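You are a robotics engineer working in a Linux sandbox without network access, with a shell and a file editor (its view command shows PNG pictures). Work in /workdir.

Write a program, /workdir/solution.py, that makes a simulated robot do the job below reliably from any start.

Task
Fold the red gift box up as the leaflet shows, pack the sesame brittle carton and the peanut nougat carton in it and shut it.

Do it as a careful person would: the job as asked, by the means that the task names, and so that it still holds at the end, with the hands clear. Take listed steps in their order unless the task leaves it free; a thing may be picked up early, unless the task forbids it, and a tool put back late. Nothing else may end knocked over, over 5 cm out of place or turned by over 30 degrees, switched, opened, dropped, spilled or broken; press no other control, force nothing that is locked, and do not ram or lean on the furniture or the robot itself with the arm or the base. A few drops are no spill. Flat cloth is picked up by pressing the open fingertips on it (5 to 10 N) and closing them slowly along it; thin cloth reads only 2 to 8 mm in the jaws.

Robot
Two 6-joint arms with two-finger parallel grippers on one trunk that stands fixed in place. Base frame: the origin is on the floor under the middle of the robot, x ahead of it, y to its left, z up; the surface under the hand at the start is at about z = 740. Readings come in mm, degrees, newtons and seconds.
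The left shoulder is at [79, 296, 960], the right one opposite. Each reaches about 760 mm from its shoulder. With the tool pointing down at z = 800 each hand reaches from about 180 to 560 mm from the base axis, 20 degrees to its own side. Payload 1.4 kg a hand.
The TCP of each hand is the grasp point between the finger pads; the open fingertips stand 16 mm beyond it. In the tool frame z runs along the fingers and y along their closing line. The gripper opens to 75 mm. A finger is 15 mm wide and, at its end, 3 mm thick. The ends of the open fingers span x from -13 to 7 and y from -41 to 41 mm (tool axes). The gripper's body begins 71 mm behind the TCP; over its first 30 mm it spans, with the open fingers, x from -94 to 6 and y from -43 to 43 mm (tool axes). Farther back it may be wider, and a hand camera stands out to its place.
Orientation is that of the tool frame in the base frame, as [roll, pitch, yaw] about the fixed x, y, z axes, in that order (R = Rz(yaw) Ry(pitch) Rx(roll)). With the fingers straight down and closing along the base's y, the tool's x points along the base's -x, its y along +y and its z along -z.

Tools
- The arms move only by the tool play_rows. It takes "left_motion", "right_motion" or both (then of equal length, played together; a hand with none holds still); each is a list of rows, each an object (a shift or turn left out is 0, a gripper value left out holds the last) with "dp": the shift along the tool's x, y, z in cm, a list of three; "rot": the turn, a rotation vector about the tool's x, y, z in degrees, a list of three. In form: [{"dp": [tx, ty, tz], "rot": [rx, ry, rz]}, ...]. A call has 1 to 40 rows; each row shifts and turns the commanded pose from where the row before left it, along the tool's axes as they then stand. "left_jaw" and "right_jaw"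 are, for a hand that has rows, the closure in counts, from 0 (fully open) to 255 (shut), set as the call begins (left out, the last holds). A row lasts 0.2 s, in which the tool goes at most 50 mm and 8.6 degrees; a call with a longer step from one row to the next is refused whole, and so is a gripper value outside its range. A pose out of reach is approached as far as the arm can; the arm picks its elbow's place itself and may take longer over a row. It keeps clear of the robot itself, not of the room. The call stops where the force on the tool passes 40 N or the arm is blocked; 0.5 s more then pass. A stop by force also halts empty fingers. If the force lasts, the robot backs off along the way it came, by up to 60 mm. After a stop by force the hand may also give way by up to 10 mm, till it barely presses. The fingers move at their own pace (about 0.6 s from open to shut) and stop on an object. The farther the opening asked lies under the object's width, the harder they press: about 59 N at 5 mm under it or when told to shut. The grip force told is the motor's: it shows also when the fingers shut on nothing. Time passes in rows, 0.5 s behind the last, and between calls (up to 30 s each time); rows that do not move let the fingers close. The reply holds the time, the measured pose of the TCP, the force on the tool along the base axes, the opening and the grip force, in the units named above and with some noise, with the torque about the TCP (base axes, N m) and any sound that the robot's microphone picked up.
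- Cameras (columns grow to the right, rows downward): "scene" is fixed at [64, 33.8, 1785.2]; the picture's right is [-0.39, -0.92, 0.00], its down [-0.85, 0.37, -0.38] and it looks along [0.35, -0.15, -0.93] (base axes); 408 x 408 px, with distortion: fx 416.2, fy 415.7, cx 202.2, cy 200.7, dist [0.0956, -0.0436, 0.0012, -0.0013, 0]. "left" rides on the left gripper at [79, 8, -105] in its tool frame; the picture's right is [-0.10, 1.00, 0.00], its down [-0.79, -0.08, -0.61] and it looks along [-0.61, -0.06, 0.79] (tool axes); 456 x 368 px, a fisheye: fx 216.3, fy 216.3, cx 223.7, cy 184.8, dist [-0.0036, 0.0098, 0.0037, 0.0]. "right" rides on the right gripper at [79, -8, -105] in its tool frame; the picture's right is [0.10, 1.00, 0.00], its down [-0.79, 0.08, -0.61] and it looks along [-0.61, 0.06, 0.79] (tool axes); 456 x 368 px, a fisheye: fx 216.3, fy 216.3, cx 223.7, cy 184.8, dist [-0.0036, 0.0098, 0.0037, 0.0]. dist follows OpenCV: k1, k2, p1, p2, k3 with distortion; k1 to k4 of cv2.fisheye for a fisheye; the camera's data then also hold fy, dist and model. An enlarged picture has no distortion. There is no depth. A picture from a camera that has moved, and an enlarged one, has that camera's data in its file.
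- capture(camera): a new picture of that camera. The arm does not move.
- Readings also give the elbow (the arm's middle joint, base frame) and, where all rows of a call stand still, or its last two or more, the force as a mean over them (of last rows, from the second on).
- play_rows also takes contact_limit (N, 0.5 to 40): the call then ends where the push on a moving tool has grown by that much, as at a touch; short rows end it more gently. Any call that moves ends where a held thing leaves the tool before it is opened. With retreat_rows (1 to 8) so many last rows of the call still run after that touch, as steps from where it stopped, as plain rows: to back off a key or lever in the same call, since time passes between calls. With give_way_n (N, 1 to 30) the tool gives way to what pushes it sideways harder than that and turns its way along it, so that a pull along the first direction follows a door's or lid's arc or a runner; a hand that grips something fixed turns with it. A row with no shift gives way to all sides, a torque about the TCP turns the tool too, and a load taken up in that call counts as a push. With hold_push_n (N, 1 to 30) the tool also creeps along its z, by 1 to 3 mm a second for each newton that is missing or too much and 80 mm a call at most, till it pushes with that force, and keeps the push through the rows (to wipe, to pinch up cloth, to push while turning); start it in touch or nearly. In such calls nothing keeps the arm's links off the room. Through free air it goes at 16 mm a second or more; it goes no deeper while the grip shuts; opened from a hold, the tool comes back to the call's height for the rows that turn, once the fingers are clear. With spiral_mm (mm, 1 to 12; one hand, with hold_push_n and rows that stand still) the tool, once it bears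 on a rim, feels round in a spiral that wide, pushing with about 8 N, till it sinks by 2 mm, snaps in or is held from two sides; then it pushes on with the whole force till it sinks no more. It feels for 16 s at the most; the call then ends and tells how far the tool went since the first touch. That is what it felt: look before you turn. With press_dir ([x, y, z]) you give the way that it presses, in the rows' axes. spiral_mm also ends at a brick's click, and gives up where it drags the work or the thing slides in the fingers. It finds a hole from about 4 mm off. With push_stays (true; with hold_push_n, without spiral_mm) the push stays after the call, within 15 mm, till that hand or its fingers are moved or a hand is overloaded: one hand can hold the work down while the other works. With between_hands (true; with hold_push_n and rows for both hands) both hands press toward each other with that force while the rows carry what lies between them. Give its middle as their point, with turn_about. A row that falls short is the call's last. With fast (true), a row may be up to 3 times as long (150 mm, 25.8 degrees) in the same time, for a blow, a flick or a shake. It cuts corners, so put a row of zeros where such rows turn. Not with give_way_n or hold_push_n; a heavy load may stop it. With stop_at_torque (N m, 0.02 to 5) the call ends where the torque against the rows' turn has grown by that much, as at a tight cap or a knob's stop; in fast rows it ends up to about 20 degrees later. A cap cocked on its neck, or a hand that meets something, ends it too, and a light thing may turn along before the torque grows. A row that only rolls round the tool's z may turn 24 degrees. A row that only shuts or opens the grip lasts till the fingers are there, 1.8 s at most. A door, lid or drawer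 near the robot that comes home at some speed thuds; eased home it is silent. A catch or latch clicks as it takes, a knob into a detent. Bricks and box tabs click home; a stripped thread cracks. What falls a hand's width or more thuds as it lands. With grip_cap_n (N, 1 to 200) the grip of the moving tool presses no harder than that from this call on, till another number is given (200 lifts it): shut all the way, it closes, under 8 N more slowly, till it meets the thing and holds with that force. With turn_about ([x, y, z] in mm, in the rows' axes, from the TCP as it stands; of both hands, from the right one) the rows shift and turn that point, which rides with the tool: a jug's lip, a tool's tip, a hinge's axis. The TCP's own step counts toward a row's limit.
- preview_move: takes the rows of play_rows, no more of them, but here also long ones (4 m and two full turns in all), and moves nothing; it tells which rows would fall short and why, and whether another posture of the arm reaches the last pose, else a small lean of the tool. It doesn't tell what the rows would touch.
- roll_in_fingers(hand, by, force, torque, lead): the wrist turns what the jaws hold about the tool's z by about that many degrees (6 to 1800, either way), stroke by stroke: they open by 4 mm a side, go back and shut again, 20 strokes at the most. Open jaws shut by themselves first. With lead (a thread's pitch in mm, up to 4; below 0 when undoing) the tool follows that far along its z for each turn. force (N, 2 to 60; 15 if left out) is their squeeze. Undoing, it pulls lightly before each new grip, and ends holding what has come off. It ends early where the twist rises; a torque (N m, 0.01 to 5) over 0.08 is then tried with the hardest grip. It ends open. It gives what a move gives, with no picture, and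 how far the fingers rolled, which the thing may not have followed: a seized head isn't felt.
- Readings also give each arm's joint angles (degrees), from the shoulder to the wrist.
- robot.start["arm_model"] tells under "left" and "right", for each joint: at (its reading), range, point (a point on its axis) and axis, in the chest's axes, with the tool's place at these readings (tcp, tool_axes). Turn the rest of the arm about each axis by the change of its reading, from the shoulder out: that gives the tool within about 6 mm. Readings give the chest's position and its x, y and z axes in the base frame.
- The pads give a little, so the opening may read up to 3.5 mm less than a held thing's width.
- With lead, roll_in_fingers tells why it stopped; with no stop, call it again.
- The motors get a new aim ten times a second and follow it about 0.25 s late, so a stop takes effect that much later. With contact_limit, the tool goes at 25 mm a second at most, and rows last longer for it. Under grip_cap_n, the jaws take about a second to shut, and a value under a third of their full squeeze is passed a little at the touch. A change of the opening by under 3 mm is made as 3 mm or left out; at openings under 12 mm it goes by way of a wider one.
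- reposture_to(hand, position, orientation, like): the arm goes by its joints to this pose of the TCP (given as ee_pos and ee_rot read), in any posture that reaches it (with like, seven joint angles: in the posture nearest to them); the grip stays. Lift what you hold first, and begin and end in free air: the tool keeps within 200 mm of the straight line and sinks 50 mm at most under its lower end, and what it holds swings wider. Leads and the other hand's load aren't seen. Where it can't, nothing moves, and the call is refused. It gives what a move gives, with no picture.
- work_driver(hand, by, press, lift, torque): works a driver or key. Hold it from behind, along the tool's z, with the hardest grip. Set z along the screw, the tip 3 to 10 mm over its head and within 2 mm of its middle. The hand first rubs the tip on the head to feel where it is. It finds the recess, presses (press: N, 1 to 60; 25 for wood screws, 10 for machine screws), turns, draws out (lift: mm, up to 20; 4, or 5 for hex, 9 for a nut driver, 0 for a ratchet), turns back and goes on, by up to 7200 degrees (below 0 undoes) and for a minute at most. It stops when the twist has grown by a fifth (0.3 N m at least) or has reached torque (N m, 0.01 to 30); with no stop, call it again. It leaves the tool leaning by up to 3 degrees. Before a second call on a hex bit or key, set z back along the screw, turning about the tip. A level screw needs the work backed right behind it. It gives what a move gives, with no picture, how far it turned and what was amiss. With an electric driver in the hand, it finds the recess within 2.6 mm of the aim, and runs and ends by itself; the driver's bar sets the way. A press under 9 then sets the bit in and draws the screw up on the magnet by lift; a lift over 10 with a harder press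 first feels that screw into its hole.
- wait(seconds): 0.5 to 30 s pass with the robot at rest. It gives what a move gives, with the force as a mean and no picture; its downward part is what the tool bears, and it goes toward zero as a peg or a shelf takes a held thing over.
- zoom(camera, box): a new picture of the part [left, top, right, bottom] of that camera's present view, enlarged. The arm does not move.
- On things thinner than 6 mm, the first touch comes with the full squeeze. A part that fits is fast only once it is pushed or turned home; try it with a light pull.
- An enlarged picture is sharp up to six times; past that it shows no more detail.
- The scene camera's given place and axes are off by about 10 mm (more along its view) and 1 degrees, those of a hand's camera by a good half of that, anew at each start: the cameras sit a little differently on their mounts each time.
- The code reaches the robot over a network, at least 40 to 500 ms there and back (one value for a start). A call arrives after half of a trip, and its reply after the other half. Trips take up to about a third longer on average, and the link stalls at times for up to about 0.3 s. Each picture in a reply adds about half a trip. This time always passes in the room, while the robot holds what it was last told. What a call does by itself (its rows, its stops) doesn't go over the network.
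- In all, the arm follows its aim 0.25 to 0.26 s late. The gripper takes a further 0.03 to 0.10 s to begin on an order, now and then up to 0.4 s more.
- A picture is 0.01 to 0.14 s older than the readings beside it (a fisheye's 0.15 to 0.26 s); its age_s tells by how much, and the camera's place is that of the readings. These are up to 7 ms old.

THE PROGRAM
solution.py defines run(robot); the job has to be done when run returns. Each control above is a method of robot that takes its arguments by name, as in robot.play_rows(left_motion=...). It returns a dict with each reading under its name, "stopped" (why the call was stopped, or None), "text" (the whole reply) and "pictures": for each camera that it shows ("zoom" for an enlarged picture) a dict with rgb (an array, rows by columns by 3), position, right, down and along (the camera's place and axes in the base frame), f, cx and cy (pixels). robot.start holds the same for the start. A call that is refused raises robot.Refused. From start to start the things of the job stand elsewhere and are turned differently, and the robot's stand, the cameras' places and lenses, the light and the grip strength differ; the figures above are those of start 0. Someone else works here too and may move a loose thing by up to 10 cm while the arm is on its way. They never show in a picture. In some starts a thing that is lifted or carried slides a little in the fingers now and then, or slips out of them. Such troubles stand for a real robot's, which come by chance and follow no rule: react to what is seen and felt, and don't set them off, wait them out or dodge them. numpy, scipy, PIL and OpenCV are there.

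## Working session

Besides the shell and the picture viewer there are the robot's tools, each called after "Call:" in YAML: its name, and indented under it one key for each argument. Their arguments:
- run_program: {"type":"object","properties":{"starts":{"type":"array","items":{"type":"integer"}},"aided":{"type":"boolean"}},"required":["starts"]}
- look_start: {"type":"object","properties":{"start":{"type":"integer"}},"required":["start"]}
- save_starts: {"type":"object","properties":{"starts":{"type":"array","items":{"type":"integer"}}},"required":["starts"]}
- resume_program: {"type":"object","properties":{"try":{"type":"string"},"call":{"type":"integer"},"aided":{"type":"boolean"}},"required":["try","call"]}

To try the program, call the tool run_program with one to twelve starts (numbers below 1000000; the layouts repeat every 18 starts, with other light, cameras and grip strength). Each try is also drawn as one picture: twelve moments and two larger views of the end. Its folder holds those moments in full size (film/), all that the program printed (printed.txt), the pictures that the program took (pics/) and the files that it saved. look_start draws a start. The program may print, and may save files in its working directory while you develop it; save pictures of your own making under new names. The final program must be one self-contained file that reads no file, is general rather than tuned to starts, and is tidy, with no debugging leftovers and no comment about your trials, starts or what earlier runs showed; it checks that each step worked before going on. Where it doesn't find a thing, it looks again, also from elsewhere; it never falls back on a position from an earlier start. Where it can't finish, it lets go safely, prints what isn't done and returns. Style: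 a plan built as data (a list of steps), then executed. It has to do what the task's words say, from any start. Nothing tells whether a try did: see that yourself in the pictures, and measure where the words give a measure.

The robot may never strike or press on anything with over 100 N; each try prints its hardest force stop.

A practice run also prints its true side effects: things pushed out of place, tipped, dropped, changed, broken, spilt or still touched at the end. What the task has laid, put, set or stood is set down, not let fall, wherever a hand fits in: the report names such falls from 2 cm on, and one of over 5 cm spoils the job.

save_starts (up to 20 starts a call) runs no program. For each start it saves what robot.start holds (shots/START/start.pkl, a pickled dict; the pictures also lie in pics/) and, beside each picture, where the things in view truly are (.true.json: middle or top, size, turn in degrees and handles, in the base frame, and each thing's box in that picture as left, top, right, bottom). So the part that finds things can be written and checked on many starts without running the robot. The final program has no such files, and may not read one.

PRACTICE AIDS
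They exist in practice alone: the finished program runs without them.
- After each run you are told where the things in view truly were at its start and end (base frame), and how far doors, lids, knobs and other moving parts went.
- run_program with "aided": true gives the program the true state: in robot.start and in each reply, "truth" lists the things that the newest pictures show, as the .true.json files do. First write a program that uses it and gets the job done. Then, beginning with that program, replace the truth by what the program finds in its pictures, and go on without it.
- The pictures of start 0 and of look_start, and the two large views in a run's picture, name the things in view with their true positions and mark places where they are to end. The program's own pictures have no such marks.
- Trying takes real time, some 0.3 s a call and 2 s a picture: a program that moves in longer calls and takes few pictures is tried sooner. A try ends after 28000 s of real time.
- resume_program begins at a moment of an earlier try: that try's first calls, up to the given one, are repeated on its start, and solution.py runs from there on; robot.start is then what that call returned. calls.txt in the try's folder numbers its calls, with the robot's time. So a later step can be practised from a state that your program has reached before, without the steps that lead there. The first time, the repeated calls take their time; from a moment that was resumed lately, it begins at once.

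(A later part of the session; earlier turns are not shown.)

```bash
cd /workdir && cat src/i_bench.py && cat dev/harness.py && cat build.py
```

```text
# ---------------------------------------------------------------- looking, carrying and shifting

HELD = TIP - [0, 0, 2]      # the point of the tool that is in the middle of a carton
LEANS = (14, 26, 2, 36, -10, -22)       # with which a carton may be taken; only those above 0 fit into the box
CARRY_HEIGHT = 38
MIDDLE = vec(350, 0, -90)   # a frame between the hands


def other(hand):
    return HANDS[hand == 'left']


class Bench:
    """The table with the box and the cartons on it, as the hands see and shift them."""

    def __init__(self, robot):
        self.rig = Rig(robot)
        self.belief, self.go = self.rig.belief, self.rig.go
        self.table = None
        self.cartons = {}           # name: pose and size, of those that have been found
        self.packed = set()         # cartons that have been seen to lie in the box
        self.carried = None         # the hand that holds a carton and where it took it
        self.unfinished = Counter()     # how often a hand, with a lean, has not got a carton up
        self.shots = []             # those of the last look
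        self.loose = []             # creases that the step under way may have left at any angle
        self.moved = 0.0            # how far the box was from where the last look expected it
        self.belief.mean[Belief.BOX] = MIDDLE

    def angle(self, fold):
        return self.belief.angle(fold)

    def stand(self):
        """A frame at the box, as far as both hands can comfortably follow it."""
        x, y, yaw = self.belief.pose
        return vec(np.clip(x, 280, 420), np.clip(y, -70, 50), np.clip(wrap(yaw + 90), -12, 12) - 90)

    def make_way(self, hand, *places):
        """Takes the other hand well away from one that is to work at these places."""
        side = 1 if hand == 'right' else -1
        beyond = np.clip(max(side * place[1] for place in places), 0, 120)
        self.go({other(hand): [ASIDE]}, MIDDLE + vec(0, side * beyond, 0), jaws={other(hand): 75})

    # ------------------------------------------------------------ looking

    def views(self, poses):
        """A shot from each of these poses with each hand."""
        shots = []
        for pose in poses:
            self.watch(pose=pose)
            for hand in HANDS:
                shots.append(self.rig.shot(hand))
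                self.rig.learn_fingers(shots[-1])
        return shots

    def survey(self):
        """Finds the flat blank, maps the table and finds the cartons."""
        shots = self.views(SURVEY)
        self.belief.put_in_room(shots)
        self.belief.mean[Belief.BOX] = seek_box(shots, self.belief.shape, (400, -70), 160, range(0, 360, 15))
        self.belief.loosen(15)
        if np.median([self.belief.fit(shot) for shot in shots]) < 0.6:
            raise Setback('the blank was not found')
        shots += self.learn_arms() + self.views([OUTWARD])
        self.belief.put_in_room(shots)
        self.table = Table(shots)
        for name in CARTONS:
            self.find_carton(name, shots)
            self.table.make_free(*self.cartons[name])

    def learn_arms(self):
        """Shows the flat blank to each hand from several sides, which tells how its arm truly stands."""
        shots, frame = [], self.stand()
        for hand in HANDS:
            self.make_way(hand, frame)
            for pose in CLOSE_VIEWS:
                if self.rig.ease(hand, [in_room(hand, pose, frame)], 75) > 0:
                    self.go({hand: [pose]}, frame, rest=1)
                    shots += self.look([hand], drift=0.2)
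                    self.rig.learn_fingers(shots[-1])
        self.watch()
        return shots

    def watch(self, hands=HANDS, pose=WATCH):
        self.go({hand: [pose] for hand in hands}, self.stand(), jaws=dict.fromkeys(hands, 75), rest=2, roughly=True)
        for hand in hands:
            self.rig.start_afresh(hand)

    def look(self, hands=HANDS, drift=2.0, expect=None):
        """Learns how the box stands from new pictures; expect has the likely angles of creases just bent.

        If the box is not about where and as it should be, it is sought.
        """
        belief = self.belief
        for fold, angle in (expect or {}).items():
            if belief.free[FOLDS.index(fold)]:
                belief.assume(fold, angle, 10)
        shots = self.shots = [self.rig.shot(hand) for hand in hands]
        before, expected = belief.pose, belief.save()
        share = match_box(belief, shots, drift)
        if share < 0.8:
            first = belief.save()
            belief.restore(expected)
            belief.put_in_room(shots)
            belief.mean[Belief.BOX] = seek_box(shots, belief.shape, before, 110, before[2] + np.arange(-45, 46, 15))
            self.doubt_creases()
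            second = match_box(belief, shots, 10)
            if max(share, second) < 0.6:
                belief.restore(expected)
                raise Setback('the box does not look as it should')
            if second < share + 0.04:
                belief.restore(first)
        self.moved = np.abs(belief.pose - before).max()
        return shots

    def doubt_creases(self):
        for fold in self.loose:
            if self.belief.free[FOLDS.index(fold)]:
                self.belief.assume(fold, self.angle(fold), 25)

    def check_unmoved(self, hand):
        """A last look before the hand touches the box."""
        self.look([hand], drift=4)
        if self.moved > 20:
            raise Setback('the box has moved')

    def find_box(self):
        """Looks at the box anew, trusting little of what was believed, and from elsewhere if need be."""
        for pose in (WATCH, OTHER_WATCH, *SURVEY):
            self.watch(pose=pose)
            self.doubt_creases()
            try:
                return self.look(drift=10)
            except Setback:
                continue
        raise Setback('the box was not found')

    def panels(self, height):
        """The outlines, in the room, of those panels of the box that rise above this height."""
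        return [points for points in placed(self.belief.shape.rings(), self.belief.pose) if points[:, 2].max() > TABLE + height]

    def seek(self, name, shots):
        self.belief.put_in_room(shots)
        return seek_carton(shots, name, self.table, self.panels(25))

    def find_carton(self, name, shots=()):
        """Finds a carton in these shots, or else in new ones from above."""
        self.cartons.pop(name, None)
        for poses in ((), SURVEY, (OUTWARD, OTHER_WATCH)):
            found = self.seek(name, self.views(poses) if poses else shots)
            if found:
                self.cartons[name] = found
                x, y, _ = self.belief.to_box(vec(found[0][:2], TABLE))
                if abs(x) < 35 and abs(y) < 42 and self.angle('left inner') > 80:
                    self.packed.add(name)
                return
        raise Setback(f'the {name} carton was not found')

    def check_cartons(self):
        """Seeks each loose carton that is lost or that the last look showed somewhere else."""
        seen = {name: self.seek(name, self.shots) for name in self.cartons.keys() - self.packed}
        for name in sorted(set(CARTONS) - self.packed):
            if name not in seen or seen[name] and np.linalg.norm((seen[name][0] - self.cartons[name][0])[:2]) > 35:
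                self.find_carton(name)

    # ------------------------------------------------------------ letting go

    def withdraw(self):
        """Sets down what is carried and takes the hands off the card: last the one that has been holding it still."""
        rig = self.rig
        if self.carried and rig.opening(self.carried[0]) > 10:
            hand, taken = self.carried
            self.attempt(rig.move, {hand: [shifted(taken, z=90), shifted(taken, z=12)]})
            self.attempt(rig.move, {hand: [taken]}, speed=20)
        self.carried = None
        for hand in sorted(HANDS, key=lambda hand: hand not in rig.working):
            here, opening = rig.present(hand), rig.opening(hand)
            if here[2] < TABLE + 145:
                jaws = {hand: np.clip(opening + 10, 38, 75) if opening > 0.5 else 0}
                self.attempt(rig.move, {hand: [backed_off(here, 0)]}, jaws=jaws, rest=3, grip_cap_n=200)
                self.attempt(rig.move, {hand: [backed_off(here, 50)]}, speed=50)
                self.attempt(rig.move, {hand: [shifted(rig.present(hand), z=max(0, TABLE + 160 - rig.present(hand)[2]))]})

    @staticmethod
    def attempt(move, *arguments, **options):
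        """Makes a move that may well fall short."""
        try:
            move(*arguments, roughly=True, **options)
        except Setback as setback:
            print('while letting go:', setback)

    # ------------------------------------------------------------ the cartons

    def grasp(self, hand, pose, height, lean):
        """The waypoint, in the room, of a hand that has a carton by its long sides, leaning toward its camera.

        Far from its shoulder the hand also leans a little across the carton.
        """
        easiest = self.rig.natural(hand, pose) + (-10 if hand == 'left' else 10)
        heading = easiest + wrap(pose[2] - easiest, 180)
        along, across = turn(UP, heading)[:2, :2].T
        home = self.rig.arms[hand].points[0][:2] - pose[:2]
        side_lean = np.interp(np.linalg.norm(home), [450, 510], [0, 9]) * (unit(home) @ across)
        return aim(vec(pose[:2], TABLE + height), heading, lean * along + side_lean * across, point=HELD)

    def stretch(self, hand, places):
        """How far these places are from a hand's shoulder; inf for those well over on the other hand's side."""
        distance = np.linalg.norm(places[..., :2] - self.rig.arms[hand].points[0][:2], axis=-1)
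        return np.where(places[..., 1] * (1 if hand == 'right' else -1) < 110, distance, np.inf)

    def ease_at(self, pose, hand, lean):
        """The ease with which a hand takes or leaves a carton at this pose."""
        if self.stretch(hand, pose) > 620:
            return -50
        return self.rig.ease(hand, [self.grasp(hand, pose, height, lean) for height in (9, 50, 110)], 62)

    def ways_to_take(self, pose, hands=HANDS, leans=LEANS, least=0):
        """Each hand and lean with which a carton at this pose can be taken, the easiest first."""
        ease = {way: self.ease_at(pose, *way) for way in product(hands, leans)}
        return sorted((way for way in ease if ease[way] > least), key=lambda way: (self.unfinished[way], -min(ease[way], 8)))

    def ways_to_pack(self, pose, least=0):
        return self.ways_to_take(pose, ['left' if pose[1] > 0 else 'right'], [lean for lean in LEANS if lean > 0], least)

    def take(self, name, hand, lean, goal):
        """Comes down on a carton that is to go to a goal, looking as it goes, and lifts it; returns its size as it lay."""
        rig, height = self.rig, 110
        self.unfinished[hand, lean] += 1
        self.make_way(hand, self.cartons[name][0], goal)
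        self.go({hand: [BESIDE_BOX]}, MIDDLE)
        for _ in range(5):
            before = self.cartons.pop(name)[0]
            rig.move({hand: [self.grasp(hand, before, height, lean)]}, jaws={hand: 62}, rest=2, grip_cap_n=20)
            found = self.seek(name, [rig.shot(hand)])
            if not found:
                raise Setback(f'the {name} carton is not where it was')
            pose, size = self.cartons[name] = found
            near = np.linalg.norm(pose[:2] - before[:2]) < 12 and abs(wrap(pose[2] - before[2], 180)) < 10
            if near and height < 110:
                break
            height = 50 if near else 110
        else:
            raise Setback(f'the {name} carton does not lie still')
        taken = self.grasp(hand, pose, 9, lean)
        rig.move({hand: [shifted(taken, z=28)]})
        rig.move({hand: [taken]}, speed=40, rest=1)
        del self.cartons[name]
        rig.jaws({hand: 0}, grip_cap_n=20)
        if not size[1] - 6 < rig.opening(hand) < size[1] + 3:
            raise Setback(f'the fingers missed the {name} carton')
        self.carried = hand, taken
        self.carry(name, size, [shifted(taken, z=CARRY_HEIGHT - 9)])
        self.unfinished[hand, lean] -= 1
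        return size

    def carry(self, name, size, path, **options):
        hand = self.carried[0]
        self.rig.move({hand: path}, **options)
        if self.rig.opening(hand) < size[1] - 6:
            raise Setback(f'the {name} carton has slipped out')

    def set_down(self, name, size, down, away):
        """Lowers the carried carton to a waypoint, lets go, leaves by a path and sees where it lies."""
        hand = self.carried[0]
        self.carry(name, size, [shifted(down, z=8)], speed=60)
        self.carry(name, size, [pushing(down, (0, 0, 0.5))], speed=20, rest=1)
        self.carried = None
        self.rig.move({hand: [down]}, jaws={hand: size[1] + 8}, rest=3)
        self.rig.move({hand: away}, speed=80, rest=1)
        self.rig.jaws({hand: 75})
        self.find_carton(name, [self.rig.shot(hand)])

    def parking(self, name, start, taken):
        """A hand, its lean and a free place off the taken cells for a carton that lies at start, or None."""
        table = self.table
        things = 1 - table.free | table.layer([points for key, (pose, size) in self.cartons.items() if key != name
                                               for points in placed(cuboid(size), pose)])
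        raised = table.clearance(table.layer(self.panels(25)))
        cells = np.argwhere(table.free)
        places = table.CORNER + table.CELL * cells[(cells % 2 == 0).all(1)]
        poses = np.vstack([np.c_[places, np.full(len(places), yaw)] for yaw in (0, 30, 60, 90, 120, 150)])
        outline = np.array([(x, y) for x in np.linspace(-56, 56, 9) for y in (-20, 0, 20)])
        along = np.c_[cos(poses[:, 2]), sin(poses[:, 2])]
        points = poses[:, None, :2] + outline[:, :1] * along[:, None] + outline[:, 1:] * along[:, None, ::-1] * [-1, 1]
        from_things = (table.read(table.clearance(things), points) - 8 - 14 * (np.abs(outline[:, 0]) < 30)).min(1)
        from_box = table.read(table.clearance(taken), points).min(1) - 8
        gaps = table.read(raised, np.linspace(start[:2], poses[:, :2], 12))
        ways = self.ways_to_take(start) or self.ways_to_take(start, least=-8)
        if not ways:
            raise Setback(f'the {name} carton is out of reach')
        stretch = np.min([self.stretch(hand, poses) for hand in {hand for hand, _ in ways}], 0)
        fit = (np.minimum(from_things, from_box) >= 0) & (gaps.min(0) > np.minimum(gaps[0] - 4, 65)) & (stretch < 580)
        merit = np.minimum(from_things, 20) / 2 + np.minimum(from_box, 24) / 2 - np.maximum(stretch - 480, 0) / 8
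        merit -= np.linalg.norm(poses[:, :2] - start[:2], axis=1) / 50
        for _ in range(150):
            if not fit.any():
                break
            pose = poses[np.argmax(np.where(fit, merit, -np.inf))]
            way = next((way for way in ways if self.ease_at(pose, *way) > 3), None)
< truncated lines 299-337 >
...---------------------------------------------- the box's place

    def work_pose(self, place):
        """The box's pose at a place, as far as the table has room."""
        outline = np.vstack(placed(place.shape.rings(), vec(0, 0, place.yaw)))
        farthest = self.table.back - outline[:, 0].max() - 12
        return vec(max(self.table.front + place.inset, min(place.x, farthest)), 0, place.yaw)

    def work_room(self, place, pose):
        """The cells that the box and the hands need at a place, with the box at this pose."""
        hands = [np.array([(x0, y0, 0), (x1, y0, 0), (x1, y1, 0), (x0, y1, 0)]) for x0, x1, y0, y1 in place.hand_room]
        return self.table.layer(placed(place.shape.rings() + hands, pose))

    def route(self, goal):
        """Poses by which the box gets to a goal: to its depth and square first, then sideways."""
        pose = self.belief.pose
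        swing = wrap(goal[2] - pose[2])
        strokes = int(np.ceil(abs(swing) / 45)) * (abs(swing) > 12)
        turns = [vec(goal[0], pose[1], pose[2] + swing * k / strokes) for k in range(1, strokes + 1)]
        return [pose] + turns + [vec(goal[:2], pose[2] + swing)]

    def arrange(self, places):
        """Brings the box to the first of these places and clears the room for it, and for the others if it can."""
        place, goal = places[0], self.work_pose(places[0])
        wanted = np.any([self.work_room(later, self.work_pose(later)) for later in places], 0)
        for _ in range(9):
            if (np.abs(wrap(self.belief.pose - goal)) < place.slack * vec(1, 1.5, 1 / 3)).all():
                return self.clear(self.work_room(place, self.belief.pose), wanted)
            route, rings = self.route(goal), self.belief.shape.rings()
            poses = [pose for a, b in zip(route, route[1:]) for pose in np.linspace(a, b, 12)]
            swept = self.table.layer([points for pose in poses for points in placed(rings, pose)])
            self.clear(cv2.dilate(swept, np.ones((3, 3))), wanted)
            if np.abs(self.belief.pose - route[0]).max() < 10:
                flat = self.angle('left outer') + self.angle('right outer') < 15
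                (self.drag if flat else self.shove if self.angle('lid') > 12 else self.pull)(route[1])
                self.belief.mean[Belief.BOX] = route[1]
                self.watch()
                self.look(drift=10)
        raise Setback('the box did not come to its place')

    def drag_track(self, hand, goal, ahead, lean_out):
        """The waypoints of a hand that slides the blank to a pose; it touches so far ahead and leans so much more away."""
        start, side = self.belief.pose, 1 if hand == 'left' else -1
        swing = goal[2] - start[2]
        if self.angle('back') > 15:
            spot = turn(UP, start[2]) @ vec(-178 * side, -15, 0)
        elif max(self.angle('front'), self.angle('right wing')) > 4:
            spot = turn(UP, start[2] + np.clip(wrap(-90 - swing / 2 - start[2]), -22, 22)) @ vec(-100 * side, 0, 0)
        else:
            spot = turn(UP, -swing / 2) @ vec(ahead, 92 * side, 0)
        track = []
        for t in np.linspace(0, 1, int(abs(swing) / 8) + 3):
            at = vec((start + t * (goal - start))[:2], TABLE + 0.6) + turn(UP, swing * t) @ spot
            stretch = np.linalg.norm((at - self.rig.arms[hand].points[0])[:2])
            heading, lean = 180 - 80 * side, (lean_out - np.interp(stretch, [400, 660], [0, 30]), 28 * side)
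            track.append(aim(at, heading, lean, point=lowest(heading, lean)))
        return track

    def drag(self, goal, press=3.5):
        """Slides the blank to a pose under the fingertips of both hands."""
        def ease(hand, track):
            return min(4, rig.ease(hand, [track[0], shifted(track[0], z=45), shifted(track[0], z=100), track[-1]], 75))

        rig, touch, slide = self.rig, {}, {}
        for hand in HANDS:
            tracks = [self.drag_track(hand, goal, *way) for way in ((0, 0), (25, 0), (45, 0), (45, 12), (-25, -5), (-45, -10))]
            touch[hand] = max(tracks, key=partial(ease, hand))
            ways = np.diff(touch[hand], axis=0)[:, :3]
            ways /= np.maximum(np.linalg.norm(ways, axis=1, keepdims=True), 3)
            slide[hand] = [pushing(w, 0.55 * (press + 1) * way - press * UP) for w, way in zip(touch[hand][1:], ways)]
        rig.move({hand: [shifted(touch[hand][0], z=100), shifted(touch[hand][0], z=45)] for hand in HANDS}, rest=2,
                 jaws=dict.fromkeys(HANDS, 0), grip_cap_n=200)
        self.look(drift=4)
        if self.moved > 12:
            raise Setback('the box has moved')
        rig.move({hand: [shifted(touch[hand][0], z=9)] for hand in HANDS}, speed=80)
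        rig.move({hand: [touch[hand][0], pushing(touch[hand][0], -press * UP)] for hand in HANDS}, speed=20)
        rig.move({hand: slide[hand] + [pushing(touch[hand][-1], -press * UP)] for hand in HANDS}, speed=50)
        rig.move({hand: [shifted(touch[hand][-1], z=z) for z in (10, 100)] for hand in HANDS})

    def pinch(self, poses, eased=None, **options):
        """Shuts the fingers of each hand at its waypoint and feels that they have card between them.

        Their first touch comes with the full squeeze; then it is eased to this force, if one is given.
        """
        self.go({hand: [pose] for hand, pose in poses.items()}, jaws=dict.fromkeys(poses, 0), rest=5, grip_cap_n=200, **options)
        for hand in poses:
            if not 0.5 < self.rig.opening(hand) < 5:
                raise Setback(f'the {hand} fingers missed the card')
        if eased:
            self.rig.jaws(dict.fromkeys(poses, 0), grip_cap_n=eased)

    def pinch_front_wall(self, hand):
        """Takes the front wall between the fingers, which also sets it upright."""
        y = -53.5 - 40 * cos(self.angle('front'))
        self.go({hand: [wall_pinch(y, 100)]}, jaws={hand: 40})
        self.go({hand: [wall_pinch(y)]}, speed=80)
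        self.pinch({hand: wall_pinch()}, speed=25)

    def free_front_wall(self, hand):
        self.go({hand: [wall_pinch()]}, jaws={hand: 40}, rest=2)
        self.go({hand: [wall_pinch(z=105)]})
        self.watch([hand])

    def pull(self, goal):
        """Moves the half-folded box to a pose by its front wall."""
        hand = 'right' if self.belief.pose[1] < 40 else 'left'
        self.pinch_front_wall(hand)
        self.go({hand: [pushing(wall_pinch(z=39), 0.3 * UP)]}, goal, speed=40)
        self.belief.mean[Belief.BOX] = goal
        self.free_front_wall(hand)

    def shove(self, goal):
        """Moves the box to a pose between both hands, for its lid hangs over the front wall."""
        over = shifted(side_hold(40), z=70)
        self.go(dict.fromkeys(HANDS, [over, side_hold(20)]), jaws=dict.fromkeys(HANDS, 60))
        self.go(dict.fromkeys(HANDS, [side_hold(), side_hold(0, 4)]), speed=30)
        self.go(dict.fromkeys(HANDS, [side_hold(0, 4)]), goal, speed=40)
        self.go(dict.fromkeys(HANDS, [side_hold(20), over]), goal)


import pickle,base64,zlib,time,traceback,sys
np.set_printoptions(precision=1,suppress=True,linewidth=200)
JOINTS=False;TRUTH={};FRESH=set();CALLS=[0];LOOKS=[];LOG=open('log.txt','w');CLOCK=[0];NOTES=[]
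def log(*a): LOG.write('%4d %4.0f '%(CALLS[0],CLOCK[0])+' '.join(map(str,a))+'\n');LOG.flush()
_print=print
def print(*a): log('!!',*a);NOTES.append(' '.join(map(str,a))[:110])
def tname(n): return n.replace('red gift box ','').replace(' wall top',' top').replace(' wall','').replace('lid wing','wing').replace(' flap','').replace(' carton','')
def note(r):
    for t in r.get('truth',[]): TRUTH[tname(t['name'])]=t;FRESH.add(tname(t['name']))
def caller():
    f=sys._getframe(2);o=[]
    while f:
        if f.f_code.co_name not in('go','move','<dictcomp>','<listcomp>','call','jaws','shot','carry_out','run','both','look','hlook','seek') and 'self' in f.f_locals and isinstance(f.f_locals['self'],Bench): o.append('%s:%d'%(f.f_code.co_name,f.f_lineno))
        f=f.f_back
    return '<'.join(o[:2])
_call=Rig.call
def call(self,control,**kw):
    r=_call(self,control,**kw);CALLS[0]+=1;CLOCK[0]=r.get('clock',CLOCK[0])
    if control=='play_rows': FRESH.clear()
    note(r)
    if control=='play_rows':
        extra=[l[:160] for l in r['text'].split('\n') if l and not l.startswith(('left_','right_','clock','chest','left joints','right joints','stops so far'))]
        s=''
        for h in HANDS:
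            if h+'_motion' in kw:
                w=self.present(h);R=turn(UP,self.belief.yaw);d=self.felt(h)*[1 if h=='right' else -1,1,1]-self.belief.to_box(w[:3])
                s+=' %s%s d%s F%s o%.1f%s'%(h[0],self.belief.to_box(w[:3]).round().astype(int),d.round().astype(int),(vec(r[h+'_force'])@R).round().astype(int),r[h+'_opening'],' g%.0f'%r[h+'_grip_force'] if r[h+'_grip_force']>1.5 else '')
        log('  mv',caller(),s,r['stopped'] or '',extra or '')
        if PEEK and any(p in caller() for p in PEEK):
            r2=_call(self,'capture',camera='scene');CALLS[0]+=1;note(r2);log('     peek',tangles(),tbox(),*[(h[0],self.joints(h).round(),self.planned[h].round()) for h in HANDS if h+'_motion' in kw and JOINTS])
    return r
Rig.call=call
def short(n): return ''.join(w[0] for w in n.split()) if ' ' in n else n
def tangles(): return ' '.join(short(n)+'=%.0f'%TRUTH[n]['now'] for n in FOLDS if n in FRESH and abs(TRUTH[n]['now'])>0.7 and abs(TRUTH[n]['now']-90)>2.6)
def tbox():
    t=TRUTH.get('red gift box');return '' if 'red gift box' not in FRESH else '(%d %d %d%s)'%(*t['centre'][:2],t['yaw'],' tilt %d'%t['tilt'] if t['tilt'] else '')
def cmp(b):
    o=[]
    for n in FOLDS:
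        a=b.angle(n);t=TRUTH[n]['now'] if n in FRESH else None
        if (t is not None and abs(t-a)>3) or(abs(a)>2 and abs(a-90)>3): o.append(short(n)+'=%.0f'%a+('' if t is None else '/%.0f'%t)+('*' if t is not None and abs(t-a)>5 else ''))
    return ' '.join(o)
_shot=Rig.shot
def shot(self,camera,box=None):
    s=_shot(self,camera,box);s.call=CALLS[0];return s
Rig.shot=shot
def meta(s): return dict(call=s.call,camera=s.camera,mount=s.mount,play=s.play,q=s.q,lead=s.lead)
_match=match_box
def match_box(belief,shots,drift):
    rec=dict(mean=belief.mean.copy(),cov=belief.cov.copy(),drift=drift,shots=[meta(s) for s in shots],truth={n:TRUTH[n] for n in FRESH})
    share=_match(belief,shots,drift);LOOKS.append(rec);rec['after']=belief.mean.copy()
    log('  look',caller(),''.join(s.camera[0] for s in shots),'%.2f'%share,belief.pose,tbox(),cmp(belief));return share
_seek=seek_carton
def seek_carton(shots,name,table,screens):
    r=_seek(shots,name,table,screens);t=TRUTH.get(name) if name in FRESH or len(shots)>2 else None
    if 'check_cartons'in caller() and 'find_carton' not in caller() and not(r and t and np.linalg.norm(r[0][:2]-t['centre'][:2])>25): return r
    log('  carton',caller(),name[:6],len(shots),r and(r[0],r[1][2]),t and(t['centre'],t['yaw'],t['tilt']));return r
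def flat(o): return {k:v for k,v in o.__dict__.items() if k not in('rig','belief','arms','robot','go','table','place','shots')}
def checkpoint(job,k):
    rig=job.rig;d=flat(rig);d['reading']={k:v for k,v in rig.reading.items() if k not in('pictures','truth')}
    pickle.dump(dict(step=k,calls=CALLS[0],rig=d,belief=flat(rig.belief),arms={h:flat(a) for h,a in rig.arms.items()},job=flat(job),table=job.table.__dict__),open('ck_%02d.pkl'%k,'wb'))
def restore(robot):
    global UNTIL
    _,UNTIL,state=min(STATES,key=lambda s:np.abs(vec(robot.start['left_joint angles'],robot.start['right_joint angles'])-s[0]).sum())
    d=pickle.loads(zlib.decompress(base64.b64decode(state)))
    rig=Rig.__new__(Rig);rig.__dict__.update(d['rig']);rig.robot=robot;rig.__dict__.setdefault('clicks',0);rig.__dict__.setdefault('working',HANDS);rig.arms={}
    for h in HANDS: a=rig.arms[h]=Arm.__new__(Arm);a.__dict__.update(d['arms'][h]);a.__dict__.setdefault('range',a.__dict__.get('limits'))
    b=rig.belief=Belief.__new__(Belief);b.__dict__.update(d['belief']);b.arms=rig.arms;b.__dict__.setdefault('free',np.ones(len(FOLDS),bool))
    for h in HANDS: rig.arms[h].error=b.mean[b.ARM[h]]
    job=Job.__new__(Job);job.__dict__.update(d['job']);job.rig,job.belief,job.go=rig,b,rig.go;job.shots=[];job.__dict__.setdefault('unfinished',Counter());job.__dict__.setdefault('packed',set())
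    job.table=Table.__new__(Table);job.table.__dict__.update(d['table']);CALLS[0]=d['calls'];note(robot.start);T=job.table;T.__dict__.setdefault('x',40+4.*np.arange(185));T.__dict__.setdefault('aside',np.abs(-560+4*np.arange(280))>130)
    if T.free.shape[1]==235: T.free,T.top=[np.pad(np.pad(a,((0,0),(40,0)),mode='edge'),((0,0),(0,5))) for a in(T.free,T.top)]
    return job,d['step']
def run(robot):
    note(robot.start);job,k0=restore(robot) if STATES and robot.start['clock']>1 else(Job(robot),0);plan=make_plan();k=k0;ok=True;t0=time.time()
    try:
        for k in range(k0,min(len(plan),UNTIL)):
            step=plan[k];log('STEP',k,step.name);n=[0]
            def counted(job,act=step.action):
                n[0]+=1
                if n[0]>1: NOTES.append('again %d'%k);log('!! again',step.name)
                return act(job)
            ok=carry_out(job,step._replace(action=counted),plan[k+1:])
            if not ok: job.withdraw();break
            checkpoint(job,k+1)
            if k==0: log('table',job.table.front,job.table.back);cv2.imwrite('map.png',np.dstack([job.table.free*255]*2+[job.table.top*255])[::-1,::-1])
            if step.name in globals().get('AFTER',{}): AFTER[step.name](job)
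    except Exception: ok=False;log(traceback.format_exc());NOTES.append(traceback.format_exc()[-300:])
    pickle.dump((LOOKS,{h:a.__dict__ for h,a in job.rig.arms.items()}),open('looks.pkl','wb'))
    log('END',ok,k);_print('OK' if ok else 'FAILED','step',k,'t=%.0f real=%.0f'%(CLOCK[0],time.time()-t0),' | '.join(NOTES)[:700])
import sys,glob,base64,zlib,pickle,argparse
a=argparse.ArgumentParser();a.add_argument('mode');a.add_argument('--ck',default='');a.add_argument('--until',type=int,default=99);a.add_argument('--peek',default='');a.add_argument('--extra');a=a.parse_args()
s=''.join(open(f).read() for f in sorted(glob.glob('/workdir/src/[a-y]_*.py')))
if a.mode=='final': s+=open('/workdir/src/z_run.py').read()
else:
    cks=[]
    for c in filter(None,a.ck.split(',')):
        r,k=c.split(':');k,*u=k.split('-');f=glob.glob('/workdir/runs/%s/ck_%02d.pkl'%(r,int(k)))[0];ck=open(f,'rb').read();d=pickle.loads(ck);print('resume',f.split('/')[-2],'call',d['calls'])
        R=d['rig']['reading'];cks.append((list(map(float,list(R['left_joint angles'])+list(R['right_joint angles']))),int(u[0]) if u else a.until,base64.b64encode(zlib.compress(ck))))
    s+='UNTIL=%d;PEEK=%r\nSTATES=%r\n'%(a.until,[p for p in a.peek.split(',') if p],cks)
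    s+=open('/workdir/dev/harness.py').read()
    for e in filter(None,(a.extra or '').split(',')): s+=open('/workdir/dev/%s.py'%e).read()
compile(s,'solution.py','exec');open('/workdir/solution.py','w').write(s)
```

```bash
cd /workdir && sed -n 345,380p runs/085_start2017/log.txt | cut -c1-220; echo; sed -n 298,316p runs/085_start2010/log.txt | cut -c1-200; grep -l "did not click" runs/*/log.txt
```

```text
 440  760   mv pinch:1576<pinch_front_wall:1588  r[ 46 -54  37] d[ 2 -2 -2] F[ 1 -2  1] o1.5 g51  
 441  760   look lock_side_wall:1837 l 0.98 [356.6   0.  270.4]  back=75 lid=-19 lo=45 lt=-3 li=11 lfe=83 lbe=84 ro=46 rt=-7 ri=11 rfe=80 rbe=85 rw=22
 442  764   mv straighten_back_wall:1790<lock_side_wall:1839  l[-79  33  40] d[-2 -1 -2] F[-1 -2 -1] o26.3  
 443  766   mv pinch:1576<straighten_back_wall:1791  l[-79  33  40] d[ 0  0 -2] F[-1 -1  1] o1.1 g51  
 444  768   mv pinch:1581<straighten_back_wall:1791  l[-79  33  40] d[ 0  0 -2] F[-1 -3  1] o1.5 g22  
 445  770   mv straighten_back_wall:1792<lock_side_wall:1839  l[-73  23  33] d[ 1  0 -1] F[3 2 0] o1.5 g22  
 446  772   mv straighten_back_wall:1793<lock_side_wall:1839  l[-73  23  33] d[ 1 -1 -2] F[ 2  3 -1] o25.5  
 447  773   mv straighten_back_wall:1794<lock_side_wall:1839  l[-73  -2  83] d[-2 -1  0] F[-1  0 -2] o25.5  
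 448  778   mv watch:1238<straighten_back_wall:1795  l[-150  -40  150] d[-1  0  2] F[1 1 0] o75.1  
 450  779   look straighten_back_wall:1796<lock_side_wall:1839 l 0.93 [359.1   0.2 270.3]  lid=-19 lo=45 lt=-5 li=13 lfe=82 lbe=84 ro=46 rt=-7 ri=11 rfe=80 rbe=85 rw=22
 451  783   mv roll_over:1827<lock_side_wall:1840  l[-195  -18   55] d[-1  0 -1] F[-1  1  2] o51.1  
 452  787   mv roll_over:1828<lock_side_wall:1840  l[-84 -18  90] d[-2 -2 -3] F[-2 -3  0] o51.1  
 453  788   mv bend:1644<roll_over:1830  l[-72 -18  82] d[-2 -3 -5] F[-4 -4  0] o51.1  
 454  789   mv bend:1644<roll_over:1830  l[-64 -19  71] d[-3 -3 -5] F[-4 -3  2] o51.1  
 455  790   mv bend:1644<roll_over:1830  l[-60 -19  59] d[-3 -3 -3] F[-3 -1  3] o51.1  
 456  791   mv bend:1644<roll_over:1830  l[-61 -19  45] d[-1 -1  0] F[-1 -1  2] o51.1  
 457  792   mv bend:1644<roll_over:1830  l[-66 -19  34] d[ 1 -1  1] F[-2 -2  3] o51.1  
 458  793   mv roll_over:1831<lock_side_wall:1840  l[-68 -20  20] d[-1 -5 -5] F[-1 -1  2] o27.4  
 459  795   mv press_tabs_home:1803<lock_side_wall:1844  l[-76 -20  20] d[ 3 -3 -3] F[ 3  2 -2] o5.5 g51  
 460  796   mv press_tabs_home:1809<lock_side_wall:1844  l[-76 -20  17] d[ 3 -3 -2] F[ 1 -1  3] o6.3 g9  
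 461  799   mv press_tabs_home:1809<lock_side_wall:1844  l[-76 -20  17] d[ 3 -6 -5] F[3 0 8] o6.3 g9  
 462  800   mv press_tabs_home:1809<lock_side_wall:1844  l[-76 -20  17] d[ 2 -7 -8] F[ 3  0 10] o6.3 g9  
 463  802   mv press_tabs_home:1809<lock_side_wall:1844  l[-76 -20  17] d[  3  -9 -10] F[ 5  2 11] o6.3 g9  
 464  805   mv press_tabs_home:1817<lock_side_wall:1844  l[-76 -20   7] d[ 3 -4  1] F[ 0 -1  5] o6.3 g9  ['heard: click, click']
 465  806   mv press_tabs_home:1818<lock_side_wall:1844  l[-76 -20   7] d[ 3 -2  1] F[ 0 -1  1] o16.3  
 466  808   mv lock_side_wall:1847  l[-76 -20  20] d[7 4 6] F[ 0  0 -1] o16.3  
 467  810   mv press_tabs_home:1803<lock_side_wall:1844  l[-76 -20  20] d[3 4 5] F[1 1 0] o5.9 g51  
 468  811   mv press_tabs_home:1809<lock_side_wall:1844  l[-76 -20  25] d[3 3 0] F[ 0  0 -1] o6.3 g13  
 469  814   mv press_tabs_home:1809<lock_side_wall:1844  l[-76 -20  25] d[ 2 -1 -3] F[2 2 6] o6.3 g13  
 470  815   mv press_tabs_home:1809<lock_side_wall:1844  l[-76 -20  25] d[ 2 -1 -3] F[ 2  1 10] o6.3 g12  
 471  817   mv press_tabs_home:1809<lock_side_wall:1844  l[-76 -20  25] d[ 3 -2 -4] F[ 3  3 14] o6.3 g14  
 472  818   mv press_tabs_home:1809<lock_side_wall:1844  l[-76 -20  25] d[ 2 -3 -5] F[ 4  1 14] o6.3 g13  
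 473  820   mv press_tabs_home:1809<lock_side_wall:1844  l[-76 -20  25] d[  0  -9 -13] F[ 5  3 10] o6.7 g10  
 474  822   mv press_tabs_home:1809<lock_side_wall:1844  l[-76 -20  25] d[ -3 -15 -19] F[4 2 9] o6.3 g9  
 475  825   mv press_tabs_home:1817<lock_side_wall:1844  l[-76 -20   5] d[-3 -9 -2] F[ 0 -1  3] o6.3 g8  
 476  827   mv press_tabs_home:1818<lock_side_wall:1844  l[-76 -20   5] d[-4 -7 -2] F[1 0 2] o16.3  

 374  673   mv bend:1644<roll_over:1830  l[-61 -19  45] d[-3 -2 -1] F[-2 -1  1] o49.8  
 375  674   mv bend:1644<roll_over:1830  l[-66 -19  34] d[0 0 0] F[0 0 2] o49.8  
 376  676   mv roll_over:1831<lock_side_wall:1840  l[-68 -20  20] d[-1 -3 -5] F[-1  1  2] o25.8  
 377  678   mv press_tabs_home:1803<lock_side_wall:1844  l[-76 -20  20] d[ 2 -3 -4] F[ 4  1 -2] o5.3 g59  
 378  679   mv press_tabs_home:1809<lock_side_wall:1844  l[-76 -20  16] d[ 2 -3 -1] F[ 1 -1  3] o6.1 g11  
 379  681   mv press_tabs_home:1809<lock_side_wall:1844  l[-76 -20  16] d[ 3 -3 -3] F[ 2  0 10] o6.1 g10  
 380  683   mv press_tabs_home:1809<lock_side_wall:1844  l[-76 -20  16] d[  1  -6 -12] F[2 2 7] o6.5 g5  
 381  685   mv press_tabs_home:1817<lock_side_wall:1844  l[-76 -20   4] d[ 2 -4  1] F[ 1 -1  4] o6.5 g5  
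 382  687   mv press_tabs_home:1818<lock_side_wall:1844  l[-76 -20   4] d[-1 -4  0] F[0 0 3] o16.3  
 383  688   mv lock_side_wall:1847  l[-76 -20  20] d[5 4 8] F[ 2  2 -3] o16.3  
 384  690   mv press_tabs_home:1803<lock_side_wall:1844  l[-76 -20  20] d[3 4 8] F[2 1 0] o5.7 g59  
 385  692   mv press_tabs_home:1809<lock_side_wall:1844  l[-76 -20  28] d[2 4 0] F[1 0 0] o6.5 g12  
 386  694   mv press_tabs_home:1809<lock_side_wall:1844  l[-76 -20  28] d[ 2  1 -2] F[3 0 7] o6.5 g12  
 387  696   mv press_tabs_home:1809<lock_side_wall:1844  l[-76 -20  28] d[ 1  0 -3] F[ 3  1 10] o6.5 g12  
 388  698   mv press_tabs_home:1809<lock_side_wall:1844  l[-76 -20  28] d[ 1  0 -3] F[ 2  1 14] o6.5 g12  ['heard: click, click']
 389  700   mv press_tabs_home:1817<lock_side_wall:1844  l[-76 -20  25] d[2 3 3] F[ 1 -1  4] o6.5 g12  
 390  702   mv press_tabs_home:1818<lock_side_wall:1844  l[-76 -20  25] d[3 3 2] F[0 0 1] o24.3  
 391  704   mv lock_side_wall:1848  l[-76 -40  95] d[-2 -2  1] F[ 0  1 -1] o24.3  
 392  705   mv free_front_wall:1591<lock_side_wall:1849  r[ 46 -54  37] d[ 1 -1 -3] F[-1  2 -1] o40.7  
runs/085_start2017/log.txt
```

```bash
cd /workdir && grep -n "look" runs/085_start2017/log.txt | tail -22 | cut -c1-200; grep -n "def fix" -A14 src/e_belief.py; grep -n "def assume" -A10 src/e_belief.py; grep -l "lock_side_wall" runs/*/log.txt | wc -l; grep -h "roll the .* inner wall in:" runs/*/log.txt | cut -c1-160 | sort | uniq -c | sort -rn | head -20
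```

```text
272: 356  589   look  lr 0.97 [372.4  -0.3 270.2]  front=81 back=78 lid=-19 lbe=-24 rbe=85 rw=21
276: 359  595   look check_unmoved:1276<fold_ear:1758 r 0.96 [373.1  -0.7 270.3]  front=81 back=78 lid=-19 lbe=-24 rbe=85 rw=21
285: 371  622   look  lr 0.98 [373.    0.1 270.2]  front=75 back=78 lid=-19 lbe=-23 rfe=83 rbe=85 rw=21
289: 374  628   look check_unmoved:1276<fold_ear:1758 l 0.99 [372.2   0.2 270.1]  front=75 back=78 lid=-19 lbe=-23 rfe=83 rbe=86 rw=21
298: 386  655   look  lr 0.98 [372.5  -0.6 270.1]  front=75 back=70 lid=-19 lbe=85 rfe=82 rbe=85 rw=21
302: 389  661   look check_unmoved:1276<fold_ear:1758 l 1.00 [372.9  -0.4 270.1]  front=75 back=70 lid=-19 lbe=86 rfe=82 rbe=85 rw=22
311: 401  688   look  lr 0.99 [372.8   0.7 270.4]  front=74 back=70 lid=-19 lfe=85 lbe=85 rfe=81 rbe=85 rw=21
316: 405  694   look raise_side_wall:1776 r 0.95 [366.   -0.9 270.4]  front=83 back=72 lid=-19 lfe=84 lbe=85 rfe=82 rbe=85 rw=21
326: 419  721   look  lr 0.98 [365.   -1.3 270.6]  back=73 lid=-19 lfe=84 lbe=84 ro=46 ri=8 rfe=81 rbe=85 rw=21
331: 423  727   look raise_side_wall:1776 l 0.99 [362.3  -0.4 270.4]  back=73 lid=-19 lfe=84 lbe=84 ro=46 ri=8 rfe=81 rbe=85 rw=22
341: 437  754   look  lr 0.95 [361.1   0.1 270.3]  front=86 back=74 lid=-19 lo=45 li=8 lfe=83 lbe=84 ro=46 rt=-5 ri=11 rfe=80 rbe=85 rw=22
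346: 441  760   look lock_side_wall:1837 l 0.98 [356.6   0.  270.4]  back=75 lid=-19 lo=45 lt=-3 li=11 lfe=83 lbe=84 ro=46 rt=-7 ri=11 rfe=80 rbe=85 rw=22
354: 450  779   look straighten_back_wall:1796<lock_side_wall:1839 l 0.93 [359.1   0.2 270.3]  lid=-19 lo=45 lt=-5 li=13 lfe=82 lbe=84 ro=46 rt=-7 ri=11 rfe=80 rbe=85 rw=22
398: 498  858   look find_box:1286 lr 0.93 [354.1   2.6 271. ]  lid=-20 lt=64 lfe=82 lbe=82 ro=45 rt=-7 ri=12 rfe=79 rbe=83 rw=22
403: 502  864   look lock_side_wall:1837 l 0.93 [349.8   3.6 270.7]  front=84 lid=-19 lt=63 lfe=82 lbe=82 ro=45 rt=-6 ri=10 rfe=79 rbe=83 rw=22
440: 542  934   look find_box:1286 lr 0.90 [357.4  -3.7 269.7]  front=85 lid=-19 lt=64 lfe=80 lbe=82 ro=43 ri=9 rfe=79 rbe=83 rw=22
445: 546  940   look lock_side_wall:1837 l 0.90 [352.8  -5.3 269.5]  lid=-19 lt=64 lfe=80 lbe=81 ro=43 ri=9 rfe=79 rbe=83 rw=22
484: 588 1011   look find_box:1286 lr 0.92 [359.1 -12.1 268.6]  front=86 lid=-19 lt=66 lfe=80 lbe=81 ro=43 ri=10 rfe=77 rbe=83 rw=22
489: 592 1017   look lock_side_wall:1837 l 0.89 [354.9 -13.4 268.2]  front=87 lid=-19 lt=65 lfe=80 lbe=81 ro=43 ri=10 rfe=77 rbe=83 rw=22
532: 638 1099   look find_box:1286 lr 0.92 [362.8 -20.4 267.1]  front=85 lid=-19 lt=69 li=83 lfe=79 lbe=81 ro=43 ri=9 rfe=77 rbe=83 rw=21
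537: 642 1105   look lock_side_wall:1837 l 0.92 [358.4 -21.5 266.6]  front=86 lid=-19 lt=69 li=83 lfe=79 lbe=81 ro=43 ri=9 rfe=77 rbe=83 rw=22
580: 688 1185   look find_box:1286 lr 0.92 [357.7 -17.7 267.6]  front=86 lid=-19 lt=66 lfe=79 lbe=81 ro=42 ri=9 rfe=76 rbe=83 rw=21
50:    def fix(self, angles):
51-        """These creases can no longer leave these angles."""
52-        for fold, angle in angles.items():
53-            self.assume(fold, angle, 0.5)
54-            self.free[FOLDS.index(fold)] = False
55-
56-    def loosen(self, mm):
57-        """The box may have slid by about so much, and the creases that are bent may have crept."""
58-        bent = self.free & (np.abs(self.mean[self.ANGLES]) > 3)
59-        self.cov[self.BLANK, self.BLANK] += np.diag(vec(mm, mm, mm / 2.5, 1.2 * bent)) ** 2
60-
61-    def camera(self, shot):
62-        """A shot's camera in the room: place, axes, and how these shift and turn with the state."""
63-        jac = np.zeros((6, len(self.mean)))
64-        arm = self.arms[shot.camera]
44:    def assume(self, fold, angle, spread):
45-        """Forgets a crease's angle and takes this one."""
46-        i = self.ANGLES.start + FOLDS.index(fold)
47-        self.cov[i, :] = self.cov[:, i] = 0
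48-        self.mean[i], self.cov[i, i] = angle, spread ** 2
49-
50-    def fix(self, angles):
51-        """These creases can no longer leave these angles."""
52-        for fold, angle in angles.items():
53-            self.assume(fold, angle, 0.5)
54-            self.free[FOLDS.index(fold)] = False
66
      1  680 1175 !! roll the left inner wall in: Setback('the tabs did not click')
      1  630 1089 !! roll the left inner wall in: Setback('the tabs did not click')
      1  580 1001 !! roll the left inner wall in: Setback('the tabs did not click')
      1  554  978 !! roll the right inner wall in: the box was not found
      1  546 1210 !! roll the left inner wall in: a move fell short (out of reach)
      1  534  949 !! roll the right inner wall in: the box was not found
      1  534  924 !! roll the left inner wall in: Setback('the tabs did not click')
      1  522 1164 !! roll the left inner wall in: a move fell short (out of reach)
      1  514 1065 !! roll the left inner wall in: the right fingers missed the card
      1  514  920 !! roll the right inner wall in: the box was not found
      1  498 1117 !! roll the left inner wall in: a move fell short (out of reach)
      1  494  890 !! roll the right inner wall in: the box was not found
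      1  487  843 !! roll the left inner wall in: Setback('a move fell short (out of reach)')
      1  478  844 !! roll the right inner wall in: a move fell short (out of reach)
      1  475 1072 !! roll the left inner wall in: a move fell short (out of reach)
      1  474  861 !! roll the right inner wall in: the box was not found
      1  471  821 !! roll the left inner wall in: the box was not found
      1  451 1025 !! roll the left inner wall in: a move fell short (out of reach)
      1  451  792 !! roll the left inner wall in: the box was not found
      1  449  826 !! roll the right inner wall in: a move fell short (stopped in row 2 (right hand): the force on the tool passed its limit at 40 N (the readings are fr
```

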